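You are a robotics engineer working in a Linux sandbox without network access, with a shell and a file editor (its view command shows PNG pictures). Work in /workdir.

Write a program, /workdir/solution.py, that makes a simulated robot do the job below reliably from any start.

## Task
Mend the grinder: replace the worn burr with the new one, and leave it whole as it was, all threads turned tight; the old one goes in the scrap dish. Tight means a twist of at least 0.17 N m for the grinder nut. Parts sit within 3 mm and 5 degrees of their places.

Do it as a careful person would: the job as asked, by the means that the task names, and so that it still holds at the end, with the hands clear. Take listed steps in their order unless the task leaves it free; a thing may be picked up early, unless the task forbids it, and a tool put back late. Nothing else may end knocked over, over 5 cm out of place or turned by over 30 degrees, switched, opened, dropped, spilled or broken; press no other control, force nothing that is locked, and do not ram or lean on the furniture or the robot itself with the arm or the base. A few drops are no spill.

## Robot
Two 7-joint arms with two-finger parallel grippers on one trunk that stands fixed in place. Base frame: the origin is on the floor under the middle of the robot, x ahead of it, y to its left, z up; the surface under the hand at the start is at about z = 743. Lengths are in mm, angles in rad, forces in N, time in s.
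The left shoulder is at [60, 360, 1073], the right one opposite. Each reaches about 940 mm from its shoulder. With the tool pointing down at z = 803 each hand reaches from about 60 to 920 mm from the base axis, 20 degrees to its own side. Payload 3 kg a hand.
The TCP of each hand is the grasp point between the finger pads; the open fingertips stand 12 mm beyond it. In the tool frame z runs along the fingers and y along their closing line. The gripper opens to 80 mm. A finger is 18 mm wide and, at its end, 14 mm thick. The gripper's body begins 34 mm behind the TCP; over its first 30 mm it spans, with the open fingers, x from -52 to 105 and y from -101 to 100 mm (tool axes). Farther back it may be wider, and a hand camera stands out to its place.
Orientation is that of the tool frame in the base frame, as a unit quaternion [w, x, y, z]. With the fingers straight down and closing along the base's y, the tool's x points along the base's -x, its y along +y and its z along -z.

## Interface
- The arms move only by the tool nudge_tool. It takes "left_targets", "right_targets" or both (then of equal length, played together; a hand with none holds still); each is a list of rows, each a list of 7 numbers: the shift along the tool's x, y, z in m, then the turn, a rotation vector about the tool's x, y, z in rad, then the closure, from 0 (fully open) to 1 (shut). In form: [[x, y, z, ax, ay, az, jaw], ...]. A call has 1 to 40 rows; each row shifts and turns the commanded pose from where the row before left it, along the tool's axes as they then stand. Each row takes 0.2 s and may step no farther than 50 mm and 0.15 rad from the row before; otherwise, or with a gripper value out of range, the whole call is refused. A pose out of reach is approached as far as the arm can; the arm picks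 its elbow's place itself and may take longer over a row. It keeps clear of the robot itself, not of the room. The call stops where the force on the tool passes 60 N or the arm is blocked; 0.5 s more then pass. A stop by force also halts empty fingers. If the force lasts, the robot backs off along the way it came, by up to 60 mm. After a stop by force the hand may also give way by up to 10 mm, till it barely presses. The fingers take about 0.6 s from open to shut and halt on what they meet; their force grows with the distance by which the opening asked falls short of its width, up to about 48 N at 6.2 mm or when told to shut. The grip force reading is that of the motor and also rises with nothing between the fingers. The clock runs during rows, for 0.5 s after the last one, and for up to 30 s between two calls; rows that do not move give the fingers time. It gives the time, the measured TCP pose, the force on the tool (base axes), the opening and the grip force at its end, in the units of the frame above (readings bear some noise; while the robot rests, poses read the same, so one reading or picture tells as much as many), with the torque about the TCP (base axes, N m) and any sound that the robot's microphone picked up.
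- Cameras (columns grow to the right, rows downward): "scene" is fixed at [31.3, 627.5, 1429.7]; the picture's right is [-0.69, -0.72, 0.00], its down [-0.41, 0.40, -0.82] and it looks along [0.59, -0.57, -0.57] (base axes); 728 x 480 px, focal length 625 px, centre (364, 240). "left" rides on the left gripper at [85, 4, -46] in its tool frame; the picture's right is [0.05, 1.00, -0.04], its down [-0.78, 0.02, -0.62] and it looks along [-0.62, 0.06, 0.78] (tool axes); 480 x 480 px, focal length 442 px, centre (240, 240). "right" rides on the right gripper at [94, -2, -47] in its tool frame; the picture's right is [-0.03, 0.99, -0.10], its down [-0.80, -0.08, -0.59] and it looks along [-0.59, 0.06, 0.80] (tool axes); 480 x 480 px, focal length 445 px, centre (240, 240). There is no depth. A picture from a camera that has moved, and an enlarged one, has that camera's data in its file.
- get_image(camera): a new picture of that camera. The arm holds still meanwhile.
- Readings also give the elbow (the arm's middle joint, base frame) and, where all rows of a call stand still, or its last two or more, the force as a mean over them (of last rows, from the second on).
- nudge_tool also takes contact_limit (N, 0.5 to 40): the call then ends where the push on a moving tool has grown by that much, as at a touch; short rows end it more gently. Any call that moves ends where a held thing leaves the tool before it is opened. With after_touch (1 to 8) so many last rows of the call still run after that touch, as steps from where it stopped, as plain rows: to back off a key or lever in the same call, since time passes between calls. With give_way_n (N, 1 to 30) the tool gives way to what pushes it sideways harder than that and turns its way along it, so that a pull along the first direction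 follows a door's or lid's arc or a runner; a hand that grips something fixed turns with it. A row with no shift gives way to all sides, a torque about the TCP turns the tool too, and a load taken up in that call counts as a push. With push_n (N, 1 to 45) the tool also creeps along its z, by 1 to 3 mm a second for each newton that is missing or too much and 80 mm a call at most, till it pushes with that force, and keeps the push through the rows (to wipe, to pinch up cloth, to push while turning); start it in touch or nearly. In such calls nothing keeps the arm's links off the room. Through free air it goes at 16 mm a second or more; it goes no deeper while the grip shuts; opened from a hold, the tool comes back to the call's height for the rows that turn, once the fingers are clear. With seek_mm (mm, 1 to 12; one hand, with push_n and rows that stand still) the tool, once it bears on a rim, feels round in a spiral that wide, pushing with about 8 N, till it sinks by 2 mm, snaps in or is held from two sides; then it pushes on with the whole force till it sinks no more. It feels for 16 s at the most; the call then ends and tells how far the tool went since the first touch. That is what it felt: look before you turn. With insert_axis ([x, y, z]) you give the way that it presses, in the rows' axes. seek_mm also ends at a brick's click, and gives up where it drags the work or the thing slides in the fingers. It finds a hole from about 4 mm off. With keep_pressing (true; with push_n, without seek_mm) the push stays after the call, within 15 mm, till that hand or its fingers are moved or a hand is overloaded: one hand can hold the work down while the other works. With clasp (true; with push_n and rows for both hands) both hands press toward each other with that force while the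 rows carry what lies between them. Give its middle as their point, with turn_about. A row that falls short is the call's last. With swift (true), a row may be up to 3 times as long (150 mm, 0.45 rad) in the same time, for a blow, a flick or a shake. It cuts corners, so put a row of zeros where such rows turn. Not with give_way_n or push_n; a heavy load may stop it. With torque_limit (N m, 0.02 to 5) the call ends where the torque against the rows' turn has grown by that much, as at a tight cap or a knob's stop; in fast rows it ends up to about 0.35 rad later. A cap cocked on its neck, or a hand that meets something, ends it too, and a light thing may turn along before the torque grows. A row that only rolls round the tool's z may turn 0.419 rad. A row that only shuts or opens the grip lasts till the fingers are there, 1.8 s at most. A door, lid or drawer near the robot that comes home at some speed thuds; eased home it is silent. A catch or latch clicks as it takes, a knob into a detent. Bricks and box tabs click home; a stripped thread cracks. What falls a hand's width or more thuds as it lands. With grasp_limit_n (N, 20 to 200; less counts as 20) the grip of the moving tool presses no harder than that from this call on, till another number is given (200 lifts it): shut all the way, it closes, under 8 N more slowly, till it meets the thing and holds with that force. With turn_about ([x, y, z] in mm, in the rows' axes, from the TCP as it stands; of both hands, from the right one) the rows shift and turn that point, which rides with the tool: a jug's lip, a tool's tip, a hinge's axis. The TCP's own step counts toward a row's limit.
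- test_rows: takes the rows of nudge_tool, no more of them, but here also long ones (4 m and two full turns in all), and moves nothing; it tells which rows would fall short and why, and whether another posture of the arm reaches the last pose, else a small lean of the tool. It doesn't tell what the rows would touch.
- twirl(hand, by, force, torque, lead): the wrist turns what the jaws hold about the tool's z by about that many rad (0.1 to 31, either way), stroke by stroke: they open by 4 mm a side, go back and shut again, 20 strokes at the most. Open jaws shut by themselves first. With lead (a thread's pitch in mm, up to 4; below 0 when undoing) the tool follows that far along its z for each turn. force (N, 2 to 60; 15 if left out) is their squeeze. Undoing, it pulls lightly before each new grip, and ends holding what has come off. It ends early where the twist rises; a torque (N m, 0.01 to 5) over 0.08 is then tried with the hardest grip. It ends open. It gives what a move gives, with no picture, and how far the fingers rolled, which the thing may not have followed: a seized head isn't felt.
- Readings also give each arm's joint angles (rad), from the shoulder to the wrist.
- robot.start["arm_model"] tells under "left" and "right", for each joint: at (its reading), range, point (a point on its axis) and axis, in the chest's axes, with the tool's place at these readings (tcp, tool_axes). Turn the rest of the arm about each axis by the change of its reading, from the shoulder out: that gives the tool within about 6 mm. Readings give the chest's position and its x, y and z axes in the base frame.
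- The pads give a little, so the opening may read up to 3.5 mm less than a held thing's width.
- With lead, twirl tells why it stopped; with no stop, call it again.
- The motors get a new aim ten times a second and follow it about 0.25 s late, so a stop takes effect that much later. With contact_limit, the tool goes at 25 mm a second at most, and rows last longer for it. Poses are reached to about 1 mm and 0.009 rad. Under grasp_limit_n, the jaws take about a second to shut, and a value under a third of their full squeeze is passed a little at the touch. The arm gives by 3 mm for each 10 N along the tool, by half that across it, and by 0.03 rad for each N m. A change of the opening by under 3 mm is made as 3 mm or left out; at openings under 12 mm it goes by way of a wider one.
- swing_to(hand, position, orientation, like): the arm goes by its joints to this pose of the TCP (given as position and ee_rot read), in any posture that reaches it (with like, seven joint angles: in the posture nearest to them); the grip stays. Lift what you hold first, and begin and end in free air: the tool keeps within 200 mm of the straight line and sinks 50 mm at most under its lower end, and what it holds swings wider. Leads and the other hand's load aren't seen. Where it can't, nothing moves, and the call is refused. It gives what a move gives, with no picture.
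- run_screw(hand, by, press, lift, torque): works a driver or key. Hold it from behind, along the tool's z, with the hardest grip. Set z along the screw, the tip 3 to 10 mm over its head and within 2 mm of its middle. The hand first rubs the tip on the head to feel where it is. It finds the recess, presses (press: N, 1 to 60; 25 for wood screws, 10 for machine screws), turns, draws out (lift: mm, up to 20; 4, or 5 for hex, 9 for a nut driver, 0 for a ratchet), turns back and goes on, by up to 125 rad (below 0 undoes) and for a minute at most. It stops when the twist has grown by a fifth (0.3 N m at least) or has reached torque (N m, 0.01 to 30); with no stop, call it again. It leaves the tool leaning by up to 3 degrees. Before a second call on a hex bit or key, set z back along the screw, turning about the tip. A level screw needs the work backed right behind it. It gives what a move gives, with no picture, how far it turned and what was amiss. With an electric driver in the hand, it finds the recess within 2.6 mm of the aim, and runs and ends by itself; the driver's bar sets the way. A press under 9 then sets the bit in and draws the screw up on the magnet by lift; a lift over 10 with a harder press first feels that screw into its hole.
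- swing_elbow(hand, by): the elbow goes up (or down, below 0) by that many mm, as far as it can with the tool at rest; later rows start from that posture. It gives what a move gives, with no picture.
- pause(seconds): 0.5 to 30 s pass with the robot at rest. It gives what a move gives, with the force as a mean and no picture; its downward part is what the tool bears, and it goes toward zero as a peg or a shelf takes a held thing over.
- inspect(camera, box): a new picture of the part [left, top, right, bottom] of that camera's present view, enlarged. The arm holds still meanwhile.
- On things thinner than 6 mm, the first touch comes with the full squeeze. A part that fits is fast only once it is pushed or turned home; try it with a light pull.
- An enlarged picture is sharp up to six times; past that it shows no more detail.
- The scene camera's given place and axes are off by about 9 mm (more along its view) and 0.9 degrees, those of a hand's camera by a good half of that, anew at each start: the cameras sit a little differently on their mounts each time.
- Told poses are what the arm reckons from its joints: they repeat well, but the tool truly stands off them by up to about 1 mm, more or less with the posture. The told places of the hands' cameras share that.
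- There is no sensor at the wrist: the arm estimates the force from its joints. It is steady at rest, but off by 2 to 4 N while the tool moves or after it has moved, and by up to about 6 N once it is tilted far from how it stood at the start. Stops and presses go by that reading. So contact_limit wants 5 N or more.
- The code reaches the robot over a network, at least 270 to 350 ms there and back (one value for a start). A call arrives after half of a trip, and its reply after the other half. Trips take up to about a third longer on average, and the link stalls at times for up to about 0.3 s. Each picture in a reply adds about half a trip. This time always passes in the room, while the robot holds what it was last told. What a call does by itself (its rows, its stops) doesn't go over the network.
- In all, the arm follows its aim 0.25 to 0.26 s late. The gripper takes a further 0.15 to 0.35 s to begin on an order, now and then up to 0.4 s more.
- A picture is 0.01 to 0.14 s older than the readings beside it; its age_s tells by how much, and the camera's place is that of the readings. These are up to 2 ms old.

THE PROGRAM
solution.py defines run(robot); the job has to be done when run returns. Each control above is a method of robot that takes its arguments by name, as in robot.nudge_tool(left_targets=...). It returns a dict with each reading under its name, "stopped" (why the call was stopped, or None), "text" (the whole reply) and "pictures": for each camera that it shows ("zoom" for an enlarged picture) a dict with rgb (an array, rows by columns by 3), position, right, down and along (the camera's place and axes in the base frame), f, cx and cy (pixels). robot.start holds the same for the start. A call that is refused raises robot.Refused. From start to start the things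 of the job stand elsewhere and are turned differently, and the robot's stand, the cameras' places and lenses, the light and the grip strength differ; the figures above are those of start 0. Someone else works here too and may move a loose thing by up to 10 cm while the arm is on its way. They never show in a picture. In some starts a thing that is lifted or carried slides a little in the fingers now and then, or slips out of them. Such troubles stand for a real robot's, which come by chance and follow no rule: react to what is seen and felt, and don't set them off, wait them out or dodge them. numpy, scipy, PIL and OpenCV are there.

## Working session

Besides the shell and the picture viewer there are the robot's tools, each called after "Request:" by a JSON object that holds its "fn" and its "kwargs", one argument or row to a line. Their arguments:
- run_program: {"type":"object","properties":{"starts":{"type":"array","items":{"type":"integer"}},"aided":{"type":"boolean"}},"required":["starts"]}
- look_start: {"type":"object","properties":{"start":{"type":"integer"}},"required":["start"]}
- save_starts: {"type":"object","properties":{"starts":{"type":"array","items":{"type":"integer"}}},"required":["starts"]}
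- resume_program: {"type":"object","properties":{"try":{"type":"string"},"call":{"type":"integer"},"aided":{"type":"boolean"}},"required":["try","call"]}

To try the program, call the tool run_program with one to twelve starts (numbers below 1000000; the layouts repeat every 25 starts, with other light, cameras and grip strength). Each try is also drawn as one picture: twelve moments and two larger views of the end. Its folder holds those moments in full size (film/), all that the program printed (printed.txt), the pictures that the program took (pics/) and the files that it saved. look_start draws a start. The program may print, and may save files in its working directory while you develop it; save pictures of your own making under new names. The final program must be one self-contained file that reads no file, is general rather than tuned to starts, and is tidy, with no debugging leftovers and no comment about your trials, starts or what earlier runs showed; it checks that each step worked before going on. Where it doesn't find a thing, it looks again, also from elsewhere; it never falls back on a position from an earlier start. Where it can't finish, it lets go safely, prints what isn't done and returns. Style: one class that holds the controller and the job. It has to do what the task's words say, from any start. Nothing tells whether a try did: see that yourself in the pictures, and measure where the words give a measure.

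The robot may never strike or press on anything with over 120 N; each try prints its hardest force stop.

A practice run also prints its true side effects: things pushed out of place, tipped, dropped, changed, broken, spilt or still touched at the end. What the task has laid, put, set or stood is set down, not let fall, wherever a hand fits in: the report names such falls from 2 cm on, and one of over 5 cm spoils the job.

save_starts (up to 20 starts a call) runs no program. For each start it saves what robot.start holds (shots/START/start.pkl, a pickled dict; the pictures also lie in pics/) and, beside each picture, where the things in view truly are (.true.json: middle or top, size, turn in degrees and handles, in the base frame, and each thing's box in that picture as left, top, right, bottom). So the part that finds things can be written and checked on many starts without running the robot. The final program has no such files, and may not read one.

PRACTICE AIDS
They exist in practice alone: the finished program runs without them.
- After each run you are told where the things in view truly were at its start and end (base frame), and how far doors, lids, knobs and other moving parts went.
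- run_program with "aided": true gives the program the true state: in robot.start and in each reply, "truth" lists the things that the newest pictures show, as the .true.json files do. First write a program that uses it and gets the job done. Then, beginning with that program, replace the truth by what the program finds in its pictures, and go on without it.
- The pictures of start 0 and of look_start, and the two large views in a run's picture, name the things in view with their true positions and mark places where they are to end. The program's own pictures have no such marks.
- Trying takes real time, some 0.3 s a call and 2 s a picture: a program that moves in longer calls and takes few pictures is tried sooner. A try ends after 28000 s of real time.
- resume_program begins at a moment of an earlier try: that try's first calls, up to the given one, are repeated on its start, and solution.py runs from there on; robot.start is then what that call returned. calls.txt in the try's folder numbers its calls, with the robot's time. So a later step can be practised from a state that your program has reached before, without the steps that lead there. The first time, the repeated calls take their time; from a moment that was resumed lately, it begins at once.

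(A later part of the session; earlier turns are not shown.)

```bash
cd /workdir && cat src/60_handling.py
```

```text
    # ---------------------------------------------------------------- handling parts

    def carried(self, hand_pose):
        """Where the held part would be with the hand at a pose."""
        axes = tool_axes(*hand_pose[3:])
        return self.righted(self.part(self.held.kind, hand_pose[:3] + axes @ self.held.base, axes @ self.held.axis))

    def check_hold(self):
        if 'left the tool' in (self.state['stopped'] or '') or self.state['right_opening'] < 0.6 * self.held.width:
            name, self.held = self.held.name, None
            self.lost[name] = self.measured('right')[0]
            self.dropped.add(name)
            raise LookupError(f'the {name} slipped out of the fingers')

    def width(self, kind):
        return 2 * SHAPES[kind].radius * self.scale

    def gape(self, kind):
        """The opening at which the fingers pass on both sides of a part."""
        return min(self.width(kind) + 12, FULL_OPENING)

    @staticmethod
    def rest_cost(kind, axis):
        """How bad it is to let a part go with that axis: upright is best, and on its side is half way there."""
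        lean = np.arccos(axis[2].clip(-1, 1)) / DEG
        rests = {0: 0, 90: 9, 180: 0 if kind == 'burr' else 18}
        nearest = min(rests, key=lambda rest: abs(rest - lean))
        return rests[nearest] + (abs(lean - nearest) / 13) ** 2

    @staticmethod
    def squared(part, axes):
        """A part's axis, in the tool's axes, once the fingers have shut on its sides or else on its end faces."""
        axis = part.axis @ axes
        return unit(axis * ((0, 1, 0) if abs(axis[1]) > 0.7 else (1, 0, 1)))

    def span(self, part, hand_pose):
        """How wide a part is between the fingers."""
        by_faces = self.squared(part, tool_axes(*hand_pose[3:]))[1]
        return part.shape.height * self.scale if by_faces else self.width(part.kind)

    def holds(self, part, makeshift):
        """Where a part can be held: a cost, the height over its underside, and how far short of its axis.
        Taking a burr on the shaft short keeps the camera off the shaft. Makeshift holds only do for moving a part."""
        level = GRASP[part.kind]
        holds = [(0, level, 3.5 * (part.kind == 'burr' and self.on_shaft(part)))]
        if part.kind == 'barrel':
            holds += [(2.5, BARREL_COLLAR, 0)] + [(12, BARREL_SKIRT, 0)] * (makeshift and not self.on_end(part))
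        if part.kind == 'nut' and makeshift:
            holds += [(8, level, 6), (8, level, -6)]
        return holds

    def pinches(self, part, level, dip):
        """Poses that have a part between the fingers, each with a cost. End faces are taken above their hole."""
        point = part.base + part.axis * self.scale * (level if part.axis[2] > -0.5 else part.shape.height - level)
        headings = self.headings(point, dip)
        if self.on_end(part):
            return [(0, pose(point, heading, dip)) for heading in headings]
        face = self.middle(part) + UP * max(part.shape.bore, 7)
        along = np.arctan2(part.axis[1], part.axis[0])
        options = [(abs(skew) / 4, pose(face if turn % 180 else point, along + (turn + skew) * DEG, dip))
                   for turn in range(-180, 720, 90) for skew in (-20, 0, 20)]
        return [option for option in options if headings[0] < option[1][3] < headings[-1]]

    def grasps(self, name, dips, makeshift):
        """The poses round a part for which the hand and the arm have room, each with a cost.
        The fingers also have to shut without catching the rim of a dish."""
        part, rims = self.things[name], self.heights(0, self.things)
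        near, far = (self.heights(margin, [name]) for margin in (4, 14))
        firm, utmost = LEEWAY[part.kind if self.on_end(part) else 'lying']
        for (extra, level, short), dip in product(self.holds(part, makeshift), dips):
            for cost, pinch in self.pinches(part, level, dip):
                grasp = shifted(pinch, -short * compass(pinch[3]))
                way_in = [hand_points(backed(grasp, back), self.gape(part.kind)) for back in (0, 7, 15, 40, 75)]
                shut = hand_points(grasp, 0.75 * self.span(part, grasp))
                lift = 2.5 - min(2.5, self.clearance(np.concatenate(way_in), near), self.clearance(shut, rims))
                hand = way_in[0] + UP * lift
                grasp[2] += lift
                low_enough = lift <= (utmost if makeshift else firm)
                if low_enough and self.distance_to(part, hand).min() > 1.5 and self.arm_room(grasp, far) > 0:
                    crowded = self.clearance(hand[2 * len(FINGER):], far) < 3
                    yield cost + extra + self.strain(grasp) + 0.25 * lift + 15 * (lift > firm) + crowded, grasp

    def best(self, options):
        """The cheapest poses among pairs of a cost and a pose. When a step drags on, others get their turn."""
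        ranked = sorted(options, key=lambda option: option[0] + self.whim * self.dice.random())
        return [option[1] for option in ranked[:20]]

    def pick(self, name, dips, cost=lambda grasp: 4 * grasp[4], makeshift=False):
        """Take hold of a part in the best way that fits. Tells whether there was one."""
        self.opening['right'] = self.gape(self.things[name].kind)
        for grasp in self.best((own + cost(grasp), grasp) for own, grasp in self.grasps(name, dips, makeshift)):
            if self.travel(backed(grasp), then=[grasp]):
                self.close_on(name, grasp)
                self.hold(name)
                return True
        return False

    def drift(self, name):
        """Look at a part that the hand is on its way to. Gives how far it is from where it was thought to be."""
        part = self.things[name]
        before = self.middle(part)
        if self.on_shaft(part):
            self.check_stack()
        elif not self.spot(self.look(), [part], 16):
            raise LookupError(f'the {name} is not where it was')
        if np.linalg.norm(self.middle(part) - before) > 6:
            raise LookupError(f'the {name} has shifted')
        return self.middle(part) - before

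    def close_on(self, name, grasp):
        """From just before a grasp: go in with an eye on the part, and shut the fingers."""
        part = self.things[name]
        grasp = shifted(grasp, self.drift(name))
        self.go(backed(grasp, 22 + part.shape.radius), speed=60)
        if not self.on_shaft(part):
            grasp = shifted(grasp, self.drift(name))
        if self.creep(grasp) > 2 and self.creep(grasp) > 3:
            raise LookupError(f'the hand met something on its way to the {name}')
        span, opening = self.span(part, grasp), self.grip(0)
        if not 0.7 * span < opening < span + 7:
            raise LookupError(f'the fingers missed the {name}')
        if opening > span + 0.8 + self.whim / 2 and self.upright(part) and self.floor_under(part.base) > self.table:
            raise LookupError(f'the fingers caught the dish with the {name}')

    def hold(self, name):
        """From now on the part rides with the hand, centred between the fingers."""
        part, (at, axes) = self.things.pop(name), self.measured('right')
        middle, axis = (self.middle(part) - at) @ axes * (1, 0, 1), self.squared(part, axes)
        self.held = SimpleNamespace(name=name, kind=part.kind, width=self.state['right_opening'], axis=axis,
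                                    base=middle - axis * part.shape.height * self.scale / 2)

    def let_go(self, part):
        """Open the fingers, note where the part should have come to rest, and draw back."""
        name, self.held = self.held.name, None
        self.things[name] = part
        self.dropped.discard(name)
        if name == 'barrel' and self.upright(part):
            self.ease_off_barrel()
        self.grip(self.gape(part.kind))
        self.go(backed(self.here()), speed=70)

    def ease_off_barrel(self):
        """A pad can wedge in the barrel's waist. A short stroke downward, with the fingers barely open, frees it."""
        self.grip(self.state['right_opening'] + 7)
        start = self.here()
        room = self.clearance(hand_points(start, self.opening['right']), self.heights(2, ['barrel']))
        self.go(shifted(start, -UP * np.clip(room, 0, 6)), start, speed=30)

    def over_shaft(self, height, heading, dip):
        """The pose that has the middle of the held part's underside on the shaft's axis, at a height."""
        return pose(self.things['foot'].base + UP * height - tool_axes(heading, dip) @ self.held.base, heading, dip)

    def shaft_top(self):
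        return SHAPES['foot'].height * self.scale

    def lift_off(self):
        """Draw the held part straight up, till it is well clear of the shaft."""
        start = self.here()
        rise = self.table + self.shaft_top() + HEADROOM[self.held.kind] - self.skin(self.carried(start))[:, 2].min()
        self.go(shifted(start, UP * max(rise, 0)), speed=60)

    def free_spots(self):
        """Places on the bare table where a part is in nobody's way, each with a cost."""
        foot = self.things['foot'].base
        edge, room = inset(self.top), inset(self.heights(2) <= self.ground + 4)
        offsets = MAP - foot[:2]
        lane = self.side_heading()
        behind, beside = offsets @ -compass(lane)[:2], np.abs(offsets @ compass(lane + 90 * DEG)[:2])
        tall = self.held.kind == 'barrel'
        in_lane = (behind > 0) & (behind < (400 if tall else 230)) & (beside < (170 if tall else 150))
        reach = self.from_shoulder('right', MAP)[1]
        cost = (np.linalg.norm(MAP - self.here()[:2], axis=2) / 150 + np.maximum(0, 140 - edge) / 30
                + np.maximum(0, 115 - room) / 30 + np.maximum(0, np.abs(reach - 560) - 120) / 25 + 8 * in_lane
                + 4 * (behind < 40) + 4 * (np.linalg.norm(offsets, axis=2) < 180))
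        cost[(edge < 55) | (room < 55)] = np.inf
        cost, places = cost[::15, ::15].ravel(), MAP[::15, ::15].reshape(-1, 2)
        return [(cost[i], np.array([*places[i], self.table])) for i in np.argsort(cost)[:10] if np.isfinite(cost[i])]

    def lies_awry(self, part):
        """Whether a part lies with its top pointing where the wrist cannot turn to stand it up."""
        blind = compass(self.from_shoulder('right', part.base)[0] + 40 * DEG)
        return abs(part.axis[2]) < 0.75 and part.axis @ blind > 0.2

    def releases(self, spots):
        """Poses from which the held part can be set down on one of the spots, each with a cost."""
        near, far = self.heights(4), self.heights(14)
        start, dips = self.here(), {}
        for dip in [start[4], *ALL_DIPS]:
            part, points = self.carried(pose(UP, 0, dip)), hand_points(pose(UP, 0, dip), FULL_OPENING)
            if self.skin(part)[:, 2].min() < points[:, 2].min() + 8:
                dips[dip] = self.rest_cost(part.kind, part.axis)
        for dip in sorted(dips, key=dips.get)[:8]:
            for spot_cost, spot in spots:
                for heading in self.headings(spot, dip, 20):
                    release = pose(spot, heading, dip)
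                    part = self.carried(release)
                    release[:3] += self.resting(part.kind, spot, part.axis).base - part.base
                    points = hand_points(release, self.gape(part.kind))
                    way_out = np.r_[points, points + backed(release)[:3] - release[:3]]
                    drop = max(0, 2 - self.clearance(way_out, near))
                    release[2] += drop
                    if drop < 10 and self.arm_room(release, far) > 0:
                        crowded = self.clearance(way_out + UP * drop, far) < 1
                        yield (spot_cost + dips[dip] + self.strain(release) + 0.4 * drop + 2 * crowded
                               + 5 * self.lies_awry(part) + abs(heading - start[3]) / 4), release

    def set_down(self, spots):
        """Carry the held part to the best of the spots and lower it till it rests there."""
        for release in self.best(self.releases(spots)):
            if self.travel(shifted(release, UP * HEADROOM[self.held.kind]), then=[release, backed(release)]):
                if self.creep(shifted(release, -UP * 2), limit=7) > 6:
                    self.creep(shifted(release, -UP * 2), limit=7)
                part = self.carried(self.here())
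                axis = UP if self.upright(part, 35 if part.kind == 'burr' else 12) else part.axis
                return self.let_go(self.resting(part.kind, self.middle(part), axis))
        raise LookupError(f'there is no room to set the {self.held.name} down')

    def hover(self, heading):
        """Bring the held part over the shaft, upright. Gives the dip at which the hand can go down from there."""
        kind, dip = self.held.kind, self.here()[4]
        low_dip = min(dip, SHAFT_DIPS[kind][-1])
        seat = self.over_shaft(SEAT[kind] * self.scale, heading, low_dip)
        if not self.travel(self.over_shaft(self.shaft_top() + HEADROOM[kind], heading, dip), then=[seat]):
            raise LookupError('the shaft is out of reach')
        if abs(self.state['right_opening'] - self.held.width) > 3:
            raise LookupError(f'the {self.held.name} slid in the fingers')
        if dip > 80 * DEG:
            self.check_stack()
        return low_dip

    def refusal(self, trouble):
        """The held part does not go into its place. If that happens twice, it is taken to be upside down."""
        self.refusals += 1
        if self.refusals % 2 == 0 and self.held.kind != 'burr':
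            self.held.base = self.held.base + self.held.axis * SHAPES[self.held.kind].height * self.scale
            self.held.axis = -self.held.axis
        return LookupError(f'the {self.held.name} {trouble}')

    def slide_on(self):
        """Lower the held part down the shaft into its place, feeling round where it catches."""
        kind, foot = self.held.kind, self.things['foot']
        heading = self.from_shoulder('right', foot.base)[0] + np.pi if kind == 'head' else self.side_heading()
        dip, seat = self.hover(heading), SEAT[kind] * self.scale
        threaded = self.over_shaft(self.shaft_top() - 25, heading, self.here()[4])
        if not self.feel_down(threaded, 1.8 if kind == 'head' else 5):
            raise self.refusal('does not go onto the shaft')
        if kind != 'head':
            self.creep(self.over_shaft(seat + 40, heading, dip), limit=12)
        part = self.carried(self.here())
        sag = part.base[2] - self.skin(part)[:, 2].min()
        home = self.over_shaft(seat + sag - 2.5, heading, dip)
        if not self.feel_down(home, 1.8, 16 if kind == 'burr' else 6):
            raise self.refusal('sticks on the shaft')
        self.let_go(self.part(kind, foot.base + UP * seat))

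    def feel_down(self, goal, spread, slack=6):
        """Lower the hand; where its load catches, lift it a little and try beside. Tells whether it got down."""
        if self.creep(goal, limit=8) < slack:
            return True
        ways = goal[3] + np.array([0, 180, 90, 270]) * DEG
        for offset in [0 * UP, *spread * compass(ways), *1.5 * spread * compass(ways + 45 * DEG), 0 * UP]:
            above, aim = shifted(self.here(), UP * 3), shifted(goal, offset)
            self.go(above, np.r_[aim[:2], above[2], aim[3:]], speed=25)
            if self.creep(aim, limit=8) < slack:
                return True
        return False

    def side_heading(self):
        """The heading in which the right hand best gets at the bottom of the shaft."""
        foot = self.things['foot'].base
        heights = self.heights(8, [name for name, part in self.things.items() if self.on_shaft(part)])

        def cost(heading):
            low = pose(foot + UP * 36, heading, SHAFT_DIPS['burr'][0])
            points = np.concatenate([hand_points(backed(low, back), FULL_OPENING) for back in (0, 40, BACK_OFF)])
            return self.strain(low) + max(0, 4 - self.clearance(points, heights), 4 - self.arm_room(low, heights))

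        return min(self.headings(foot, SHAFT_DIPS['burr'][0], 5), key=cost)
```

```bash
cd /workdir && cat src/00_head.py src/10_init.py src/80_job.py
```

```text
"""Mend the grinder: take it apart, swap the worn burr for the new one, and put it together again.

The right hand looks and handles the parts; the left one steadies the grinder while the nut is turned.
Lengths are in mm. A pose of a hand is [x, y, z, heading, dip]: its closing line is always level,
the heading is the compass direction of its camera side, and the dip is how steeply its fingers point down.
"""
from contextlib import suppress
from copy import copy
from functools import partial
from itertools import product
from operator import itemgetter
from types import SimpleNamespace

import cv2
import numpy as np
from scipy import ndimage
from scipy.spatial.transform import Rotation

DEG = np.pi / 180
UP = np.array([0., 0., 1.])
RATING = itemgetter(0)
SIDE = {'left': -1, 'right': 1}
ROW_TIME = 0.2
FULL_OPENING = 80
UPPER_ARM_LENGTH, FOREARM_LENGTH, FOREARM_KINK, WRIST_OFFSET, HAND_LENGTH = 327, 393, 12 * DEG, 88, 207
USUAL_ELBOW_SWING = 30 * DEG
FAR_REACH = 840
ROUGH_TABLE_HEIGHT = 741
LEFT_REST = np.array([420, 420, 1130, -np.pi, np.pi / 2])

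# All parts are round. Their sections at nominal size: radius, height, and whether the corner shows as a line.
SECTIONS = {
    'foot': [(0, 0, 0), (33, 0, 1), (33, 18.8, 1), (30.8, 21, 1), (12, 21, 0), (6, 40, 0), (3.1, 42, 0),
             (3.1, 159.7, 1), (2, 160.8, 1), (0, 160.8, 0)],
    'burr': [(13.7, 0, 1), (17.8, 0, 0), (19.5, 1.6, 1), (19.5, 17.2, 1), (17.8, 18.8, 0), (13.7, 18.8, 1)],
    'barrel': [(21, 0, 1), (28.4, 0, 1), (29.8, 1.3, 0), (29.8, 28, 0), (29.4, 32, 0), (28.3, 37, 0),
               (25.1, 50, 0), (24.6, 56, 0), (24.8, 59, 0), (28.9, 73, 0), (29.6, 78, 0), (29.8, 83, 0),
               (29.9, 93.1, 1), (27.9, 95.3, 1), (17, 95.3, 1), (15.3, 93.7, 1), (15.3, 20, 0), (21, 20, 0)],
    'head': [(7.3, 0, 1), (13.4, 0, 1), (14.9, 1.5, 0), (14.9, 7, 0), (26.1, 7, 1), (28.8, 11.8, 0),
             (28.8, 27.5, 0), (27.8, 31.4, 0), (26.7, 34.5, 0), (21.5, 39.7, 0), (17, 41.2, 0), (12, 42.2, 0),
             (3.9, 42.3, 1), (3.9, 7, 0)],
    'nut': [(0, 10, 0), (3.9, 10, 0), (3.9, 0, 1), (11.8, 0, 1), (11.8, 12.5, 1), (8.8, 15.3, 1), (0, 15.3, 0)],
}
# Height of each part's underside in the whole grinder, and of the grasp point over that underside.
SEAT = {'foot': 0, 'burr': 21, 'barrel': 21, 'head': 109, 'nut': 151.8}
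GRASP = {'burr': 13, 'barrel': 55, 'head': 24, 'nut': 15}
# The barrel is held most surely by its waist. Failing that it is taken by its collar or, if it lies, by its skirt.
BARREL_COLLAR, BARREL_SKIRT = 80, 14
# How far above its grasp point a part can still be held: firmly, and as a makeshift.
LEEWAY = {'burr': (12, 14), 'barrel': (8, 12), 'head': (8, 12), 'nut': (4, 9.5), 'lying': (8, 12)}
# How much room is left beneath a travelling hand, and beneath a carried part, which may slide in the fingers.
HEADROOM = {'hand': 28, 'burr': 28, 'barrel': 52, 'head': 30, 'nut': 28}
# How loosely each part sits in the grinder along the three axes, compared with the others.
PLAY = {'foot': (0, 0, 0), 'burr': (1, 1, 1), 'barrel': (1, 1, 1), 'head': (1, 1, 1), 'nut': (1, 1, 4)}
# The dips at which the hand fits beside or over the shaft, and those for work on the table.
SHAFT_DIPS = {'burr': [22 * DEG], 'barrel': [10 * DEG, 22 * DEG, 34 * DEG], 'head': [90 * DEG], 'nut': [90 * DEG]}
BURR_DIPS = np.array([26, 32, 38, 44, 50]) * DEG
ALL_DIPS = np.array([6, 12, 17, 22, 27, 32, 38, 46, 60, 75, 90, 100, 110, 120]) * DEG
# Bounds on how much redder than the table a part is, as the logarithm of red over green.
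REDNESS = {'barrel': (0.1, 0.55), 'head': (0.1, 0.55), 'worn burr': (0.04, 0.55), 'new burr': (-0.17, 0.15),
           'nut': (-0.17, 0.18)}
# The share of its outline that has to lie on edges for a part to count as seen.
SEEN = 0.48
# One stroke of the wrist on the nut, how far the thread leads it in one, and how deep it sits before the thread.
STROKE, LEAD, NUT_CHAMFER = 1.4, 0.24, 3
# Twists on the nut in N m: the one that counts as tight, and the one of the last stroke.
TIGHT, LAST_TWIST = 0.3, 0.45
BACK_OFF = 75
SURVEY = [(700, -330), (430, -330), (430, 40), (700, 40)]
WORKPLACE = np.array([620, -30])
WIDER_SURVEY = [(560, 180), (560, -150), (560, -620)]
DISH_FLOOR, DISH_RIM = 4, 12

# The map of the room, seen from above: x runs down its rows and y along its columns.
CELL = 2
MAP_CORNER = np.array([100, -1000])
MAP = np.stack(np.mgrid[:550, :800], -1) * CELL + MAP_CORNER


def rotation(vector):
    return Rotation.from_rotvec(vector).as_matrix()


def unit(vectors):
    return vectors / np.maximum(np.linalg.norm(vectors, axis=-1, keepdims=True), 1e-9)


def compass(angle):
    return np.stack([np.cos(angle), np.sin(angle), np.zeros_like(angle)], -1)


def frame_around(axis):
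    """Three square axes, as columns, of which the last is the given one."""
    side = unit(np.cross(np.eye(3)[np.argmin(np.abs(axis))], axis))
    return np.stack([side, np.cross(axis, side), axis], 1)


def tool_axes(heading, dip):
    c, s = np.cos(heading), np.sin(heading)
    return np.array([[c * np.sin(dip), s, c * np.cos(dip)],
                     [s * np.sin(dip), -c, s * np.cos(dip)],
                     [np.cos(dip), 0., -np.sin(dip)]])


def pose(point, heading, dip=90 * DEG):
    return np.array([*point, heading, dip], float)


def shifted(hand_pose, shift):
    return hand_pose + np.r_[shift, 0, 0]


def backed(hand_pose, distance=BACK_OFF):
    return shifted(hand_pose, -distance * tool_axes(*hand_pose[3:])[:, 2])


def box(low, high, spacing):
    """Points all over the faces of a box."""
    points = np.stack(np.meshgrid(*[np.linspace(a, b, int((b - a) / spacing) + 2) for a, b in zip(low, high)]), -1)
    return points[((points == low) | (points == high)).any(-1)]


FINGER = np.r_[box((-9, 0, -10), (9, 14, 12), 4), box((-10, 6, -34), (10, 24, -14), 6)]
PALM = np.r_[box((-16, -101, -65), (16, 101, -35), 7), box((-28, -101, -125), (28, 101, -70), 10),
             box((-52, -17, -90), (-28, 17, -50), 7), box((25, -6, -112), (95, 6, -85), 10),
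             box((-13, -13, -13), (13, 13, 13), 7) @ rotation([0, 34 * DEG, 0]) + (103, 0, -69),
             box((-48, -70, -170), (70, 70, -125), 12), box((-50, -50, -290), (50, 50, -175), 12),
             box((0, -120, -260), (130, 120, -160), 14)]
# The wrist and the forearm, from the joint between them, whose axis is y.
WRIST = box((-42, -50, -48), (60, 44, 44), 24)
FOREARM = box((-45, -45, -260), (45, 125, 45), 24)


def hand_points(hand_pose, opening):
    finger = FINGER + (0, opening / 2, 0)
    return hand_pose[:3] + np.r_[finger, finger * (1, -1, 1), PALM] @ tool_axes(*hand_pose[3:]).T


def cells(points):
    index = np.clip((points[..., :2] - MAP_CORNER) / CELL + 0.5, 0, np.array(MAP.shape[:2]) - 1).astype(int)
    return index[..., 0], index[..., 1]


def square(radius, step):
    return np.mgrid[-radius:radius + 1:step, -radius:radius + 1:step, :1].reshape(3, -1).T.astype(float)


def inset(mask):
    """How far each cell of the map lies inside a mask."""
    return CELL * np.minimum(cv2.distanceTransform(mask.astype(np.uint8), cv2.DIST_L2, 5), sum(mask.shape))


def main_patch(mask, middle):
    """The patch of a mask that fills most of the map around a point."""
    patches, count = ndimage.label(mask)
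    nearness = np.exp(-((MAP - middle[:2]) ** 2).sum(2) / 180 ** 2)
    return patches == 1 + np.bincount(patches.ravel(), nearness.ravel())[1:].argmax() if count else mask


def bounding_line(within, around):
    """From how far along some direction the cells within and around a patch lie: the length and the place of
    the longest straight border across that direction which has nearly all of the patch before it."""
    lengths, places = np.histogram(around, np.percentile(within, 94) + np.arange(0, 240, 6))
    return lengths.max(), places[lengths.argmax()] + 3


def lathe(section):
    """What is needed to draw a round part: rings at its corners, slices of its walls, and its depth field."""
    section = np.array(section, float)
    corners = section[:, :2]
    walls = np.roll(corners, -1, 0) - corners
    normals = unit(walls[:, ::-1] * [1, -1])
    rings, slices = [], []
    for i, (radius, height, sharp) in enumerate(section):
        for angle in np.linspace(0, 2 * np.pi, int(np.ceil(2.5 * radius)), endpoint=False):
            rings.append([radius, height, angle, sharp, *normals[i - 1], *normals[i]])
        count = int(np.ceil(np.linalg.norm(walls[i]) / 2))
        slices += [[*(corners[i] + walls[i] * (k + 0.5) / count), *normals[i]] for k in range(count)]
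    rings, slices = np.array(rings), np.array(slices)
    skin = np.concatenate([compass(np.linspace(0, 2 * np.pi, int(3.5 * radius) + 2)) * radius + UP * height
                           for radius, height in slices[:, :2]])
    solid = np.zeros((int(4 * corners[:, 1].max()) + 80, 400), np.uint8)
    for side in (1, -1):
        cv2.fillPoly(solid, [np.round((corners * [side, 1] + [50, 10]) * 64).astype(np.int32)], 1, shift=4)
    field = (cv2.distanceTransform(1 - solid, cv2.DIST_L2, 5) - cv2.distanceTransform(solid, cv2.DIST_L2, 5)) / 4
    return SimpleNamespace(rings=rings, slices=slices, skin=skin, field=field[:, 200:],
                           bore=corners[0, 0], radius=corners[:, 0].max(), height=corners[:, 1].max())


SHAPES = {kind: lathe(section) for kind, section in SECTIONS.items()}


class GrinderMender:
    """The controller and the job. LookupError means that a step missed and is worth another try;
    RuntimeError means that the job cannot go on."""

    def __init__(self, robot):
        self.robot = robot
        self.state = robot.start
        self.opening = {hand: min(FULL_OPENING, self.state[hand + '_opening']) for hand in ('left', 'right')}
        self.aim = {hand: self.measured(hand) for hand in self.opening}
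        picture = robot.start['pictures']['right']
        at, axes = self.measured('right')
        self.mount = (axes.T @ (picture['position'] - at),
                      axes.T @ np.array([picture['right'], picture['down'], picture['along']]).T)
        self.eye_at, self.eye_axes = self.mount
        self.scale = self.sharpness = 1.
        self.table = ROUGH_TABLE_HEIGHT
        self.table_tint = np.zeros(2)
        self.top = np.ones(MAP.shape[:2], bool)
        self.ground = np.zeros(MAP.shape[:2], np.float32)
        self.things, self.dishes = {}, {}
        self.lost, self.dropped = {}, set()
        self.held = None
        self.steadying = None
        self.tight = False
        self.whim = self.refusals = 0
        self.dice = np.random.default_rng(0)

    # ---------------------------------------------------------------- the job

    def take_off(self, name):
        """Take a part off the shaft."""
        part = self.things[name]
        if name == 'nut':
            self.unscrew()
        elif not self.pick(name, SHAFT_DIPS[part.kind]):
            raise LookupError(f'the hand does not get at the {name}')
        self.lift_off()

    def take_up(self, name):
        """Take a loose part so that it can be set down as nearly upright as may be. Tells whether the hand fitted."""
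        part = self.things[name]
        dips = ALL_DIPS[ALL_DIPS > (0 if name == 'barrel' else 30 * DEG)]

        def cost(grasp):
            axis = self.squared(part, tool_axes(*grasp[3:]))
            return min(self.rest_cost(part.kind, tool_axes(0, dip) @ axis) for dip in dips)

        return self.pick(name, ALL_DIPS, cost, makeshift=True)

    def make_room(self, name):
        """Move a loose neighbour away from a part."""
        middle = self.middle(self.things[name])
        gaps = {other: np.linalg.norm(self.middle(part) - middle)
                for other, part in self.things.items() if other != name and not self.on_shaft(part)}
        for other in sorted(gaps, key=gaps.get):
            if gaps[other] < 130 and self.find(other) and self.take_up(other):
                return self.put_aside()

    def take(self, name):
        if self.on_shaft(self.things[name]):
            self.take_off(name)
        elif not self.take_up(name):
            self.make_room(name)
            raise LookupError(f'the hand did not get at the {name}')

    def put_aside(self):
        self.set_down(self.free_spots())
        self.stop_steadying()

    def lay_aside(self, name):
        part = self.find(name)
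        if not self.on_shaft(part) and self.upright(part) and name not in self.dropped:
            return True
        self.take(name)
        self.put_aside()
        return False

    def scrap(self, name):
        """Where the hold that takes the part off the shaft cannot lay it flat in the dish, it goes by the table."""
        self.find_dish('scrap dish')
        part = self.find(name)
        dish = self.dishes['scrap dish']
        if self.depth_in(dish, self.middle(part)) > 20 and name not in self.dropped:
            return True
        bearing, distance = self.from_shoulder('right', dish.middle)
        spots = [(0, dish.middle - compass(bearing) * np.clip(distance - FAR_REACH, 0, 20))]
        if self.on_shaft(part):
            self.take_off(name)
            spots += [(8, spot) for _, spot in self.free_spots()[:3]]
        elif not (self.upright(part) and self.pick(name, [90 * DEG])):
            self.take(name)
        self.set_down(spots)
        return False

    def put_on(self, name):
        if name in self.things and not self.on_shaft(self.things[name]):
            self.find_stack()
        part = self.find(name)
        if self.seated(part) and (name != 'nut' or self.tight):
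            return True
        ready = self.upright(part) and not self.on_shaft(part)
        if ready and name == 'nut':
            self.steady()
        dips = BURR_DIPS if part.kind == 'burr' else SHAFT_DIPS[part.kind]
        if not ready or not self.pick(name, dips):
            self.stop_steadying()
            self.take(name)
            self.put_aside()
        elif name == 'nut':
            self.screw_on()
            self.stop_steadying()
        else:
            self.slide_on()
        return False

    def recover(self):
        """After a miss: put down what is held, and draw both hands back."""
        if self.held:
            if self.on_shaft(self.carried(self.here())):
                self.lift_off()
            self.set_down(self.free_spots())
        else:
            self.grip(max(self.state['right_opening'] + 12, 40))
            if self.here()[2] < self.table + 200:
                back = backed(self.here(), 45)
                with suppress(LookupError):
                    self.creep(back, shifted(back, UP * max(0, self.table + 160 - back[2])), limit=20)
        self.stop_steadying()

    def persist(self, step, name):
        """Repeat a step till looking shows that it is done."""
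        self.refusals, misses, missed = 0, 0, False
        for attempt in range(16):
            self.whim = min(max(0, misses - 1, attempt - 5), 8)
            try:
                if missed:
                    self.recover()
                missed = False
                if step(name):
                    return
            except (LookupError, self.robot.Refused) as miss:
                print(f'Trying again: {miss}.')
                misses, missed = misses + 1, True
        raise RuntimeError('it did not work in several tries')

    def prepare(self, name):
        """Find everything, the spare part too, before anything is taken apart."""
        self.go(LEFT_REST, hand='left')
        self.get_bearings()
        self.find_dish('scrap dish')
        self.lost[name] = self.find_dish('spares dish').middle
        self.hunt(name)
        return True

    def withdraw(self):
        """Let go of whatever is held, and take both hands clear of the work."""
        work = self.things['foot'].base if 'foot' in self.things else np.r_[WORKPLACE, self.table]
        for _ in range(4):
            try:
                self.recover()
                self.look_at(work, 480)
                return
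            except (LookupError, self.robot.Refused) as miss:
                print(f'While drawing back: {miss}.')

    def mend(self):
        steps = [(self.prepare, 'new burr'), (self.lay_aside, 'nut'), (self.lay_aside, 'head'),
                 (self.lay_aside, 'barrel'), (self.scrap, 'worn burr'), (self.put_on, 'new burr'),
                 (self.put_on, 'barrel'), (self.put_on, 'head'), (self.put_on, 'nut'), (self.scrap, 'worn burr')]
        try:
            while steps:
                self.persist(*steps[0])
                del steps[0]
            print('The grinder is mended.')
        except Exception as trouble:
            left = ', '.join(f"{step.__name__.replace('_', ' ')} the {name}" for step, name in steps)
            print(f'Giving up: {trouble}. Not done: {left}.')
        self.withdraw()
```

```bash
cd /workdir && cat src/20_motion.py
```

```text
    # ---------------------------------------------------------------- moving the hands

    def measured(self, hand):
        w, x, y, z = self.state[hand + '_ee_rot']
        return np.array(self.state[hand + '_position'], float), Rotation.from_quat([x, y, z, w]).as_matrix()

    def from_shoulder(self, hand, point):
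        """The compass direction and level distance of a point from a hand's shoulder."""
        offset = np.asarray(point)[..., :2] - self.robot.start['arm_model'][hand]['point'][0][:2]
        return np.arctan2(offset[..., 1], offset[..., 0]), np.linalg.norm(offset, axis=-1)

    def here(self, hand='right'):
        """The pose that a hand was last sent to; the heading counts how far the wrist is wound."""
        at, axes = self.aim[hand]
        joints = self.state[hand + '_joint angles']
        wound = self.from_shoulder(hand, at)[0] + SIDE[hand] * (np.pi - joints[6] - 0.8 * joints[4])
        heading = np.arctan2(axes[0, 1], -axes[1, 1])
        heading += 2 * np.pi * np.round((wound - heading) / (2 * np.pi))
        return pose(at, heading, np.arctan2(-axes[2, 2], axes[2, 0]))

    def jaw(self, hand):
        return float(1 - self.opening[hand] / FULL_OPENING)

    def rows(self, hand, path, step, turn):
        """Rows that lead a hand through the poses of a path, rounded as the robot takes them."""
        (at, axes), last, rows = self.aim[hand], self.here(hand), []
        for goal in path:
            change = goal - last
            count = int(np.ceil(max(np.linalg.norm(change[:3]) / step, np.hypot(*change[3:]) / turn, 1)))
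            for between in np.linspace(last, goal, count + 1)[1:]:
                shift = np.round(axes.T @ (between[:3] - at), 1)
                spin = Rotation.from_matrix(axes.T @ tool_axes(*between[3:])).as_rotvec()
                spin = np.round(spin / max(1, np.linalg.norm(spin) / (1.1 * turn)), 4)
                rows.append([*(shift / 1000).tolist(), *spin.tolist(), self.jaw(hand)])
                at, axes = at + axes @ shift, axes @ rotation(spin)
            last = goal
        return rows

    def nudge(self, hand, rows, **options):
        """Play rows and keep track of where they aim. Tells whether the hand was stopped."""
        self.state = self.robot.nudge_tool(**{hand + '_targets': rows}, **options)
        self.opening[hand] = FULL_OPENING * (1 - rows[-1][6])
        at, axes = self.aim[hand]
        for row in rows:
            at, axes = at + 1000 * axes @ row[:3], axes @ rotation(row[3:6])
        stopped = self.state['stopped']
        short = not stopped and 'out of reach' in self.state['text']
        self.aim[hand] = (at, axes)
        if stopped or short:
            self.aim = {each: self.measured(each) for each in self.aim}
        if self.held and hand == 'right':
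            self.check_hold()
        if short and np.linalg.norm(self.aim[hand][0] - at) + 100 * np.abs(self.aim[hand][1] - axes).max() > 4:
            raise LookupError(f'the {hand} arm fell short')
        if 'leant on' in self.state['text']:
            raise LookupError('an arm brushed against something')
        return bool(stopped)

    def go(self, *path, hand='right', speed=200, **options):
        """Move through free air."""
        rows = self.rows(hand, path, speed * ROW_TIME, 0.13)
        for first in range(0, len(rows), 40):
            if self.nudge(hand, rows[first:first + 40], **options):
                raise LookupError(f"the {hand} arm was stopped: {self.state['stopped']}")
        (at, axes), (true_at, true_axes) = self.aim[hand], self.measured(hand)
        share = 0.4 if np.linalg.norm(true_at - at) < 1.5 else 1
        self.aim[hand] = (at + share * (true_at - at),
                          axes @ rotation(share * Rotation.from_matrix(axes.T @ true_axes).as_rotvec()))

    def creep(self, *path, hand='right', limit=9, speed=19):
        """Move slowly till something is felt. Gives the distance that is left."""
        rows = self.rows(hand, path, speed * ROW_TIME, 0.05)
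        for first in range(0, len(rows), 40):
            if self.nudge(hand, rows[first:first + 40], contact_limit=limit):
                break
        return np.linalg.norm(self.measured(hand)[0] - path[-1][:3])

    def grip(self, opening, hand='right', **options):
        self.opening[hand] = min(opening, FULL_OPENING)
        self.nudge(hand, [[0.] * 6 + [self.jaw(hand)]], **options)
        return self.state[hand + '_opening']

    def in_reach(self, path, hand='right'):
        try:
            reply = self.robot.test_rows(**{hand + '_targets': self.rows(hand, path, 1000, 0.45)})
        except self.robot.Refused:
            return False
        return 'fall short' not in reply['text']
```

```bash
cd /workdir && cat dev/pp.py dev/seq.py dev/build.sh; ls dev; python dev/seq.py 062_start203 355 451 2>&1 | tail -20
```

```text
from off import *
ims=[]
for a in sys.argv[1:]:
    r,n=a.split('#'); P=pictures(r); k=min(P,key=lambda k:abs(k-int(n))); im=cv2.imread(P[k]); cv2.putText(im,f'{r[-3:]}#{k}',(5,20),0,.6,(0,255,255),2); ims.append(cv2.resize(im,(400,400),interpolation=cv2.INTER_AREA))
while len(ims)%3: ims.append(ims[0]*0)
cv2.imwrite('/workdir/pics/pp.png',np.vstack([np.hstack(ims[i:i+3]) for i in range(0,len(ims),3)]))
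from off import *
# seq.py RUN t0 t1: the hand pictures of a time span -> pics/pp.png
r=sys.argv[1]; P=pictures(r); T={int(l.split()[0]):float(l.split()[1]) for l in open(folder(r)+'/calls.txt') if l[0].isdigit()}
ims=[]
for k,f in P.items():
    if float(sys.argv[2])<T[k]<float(sys.argv[3]):
        im=cv2.resize(cv2.imread(f),(220,220),interpolation=cv2.INTER_AREA); cv2.putText(im,f'#{k} {T[k]:.0f}s',(5,16),0,.5,(0,255,255),1); ims.append(im)
ims=ims[:30]
while len(ims)%6: ims.append(ims[0]*0)
cv2.imwrite('/workdir/pics/pp.png',np.vstack([np.hstack(ims[i:i+6]) for i in range(0,len(ims),6)]))
#!/bin/sh
cd /workdir
if [ "$1" = final ]; then cat src/[0-9]*.py > solution.py; else cat src/[0-8]*.py dev/tail.py $1 > solution.py; fi
python -m py_compile solution.py && wc -l solution.py
arm.py
arm2.py
arm3.py
arm4.py
arm5.py
arm6.py
arm7.py
arm8.py
base.py
build.sh
cal.py
cf.py
cf2.py
conf.py
cover.py
cover2.py
cover3.py
drift.py
ends.py
f52.py
fake.py
felt.py
fl.py
fp.py
fuzz.py
gb.py
gr.py
j6.py
k1.py
keep.sh
lg.py
lint.py
ly.py
ly2.py
m1.py
maps.py
mont.py
nutz.py
odd.py
off.py
p1.py
p2.py
pp.py
prof.py
r182.py
r5.py
reach.py
sec.py
seq.py
show.py
slides.py
st.py
sub.py
t1.py
t2.py
t3.py
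tail.py
tints.py
tw.py
x_cross.py
x_drop.py
x_drop2.py
x_ease.py
x_elbow.py
x_flip.py
x_high.py
x_reach.py
x_seek.py
x_stick.py
x_stick2.py
x_stick3.py
x_survey.py
x_twist.py
```

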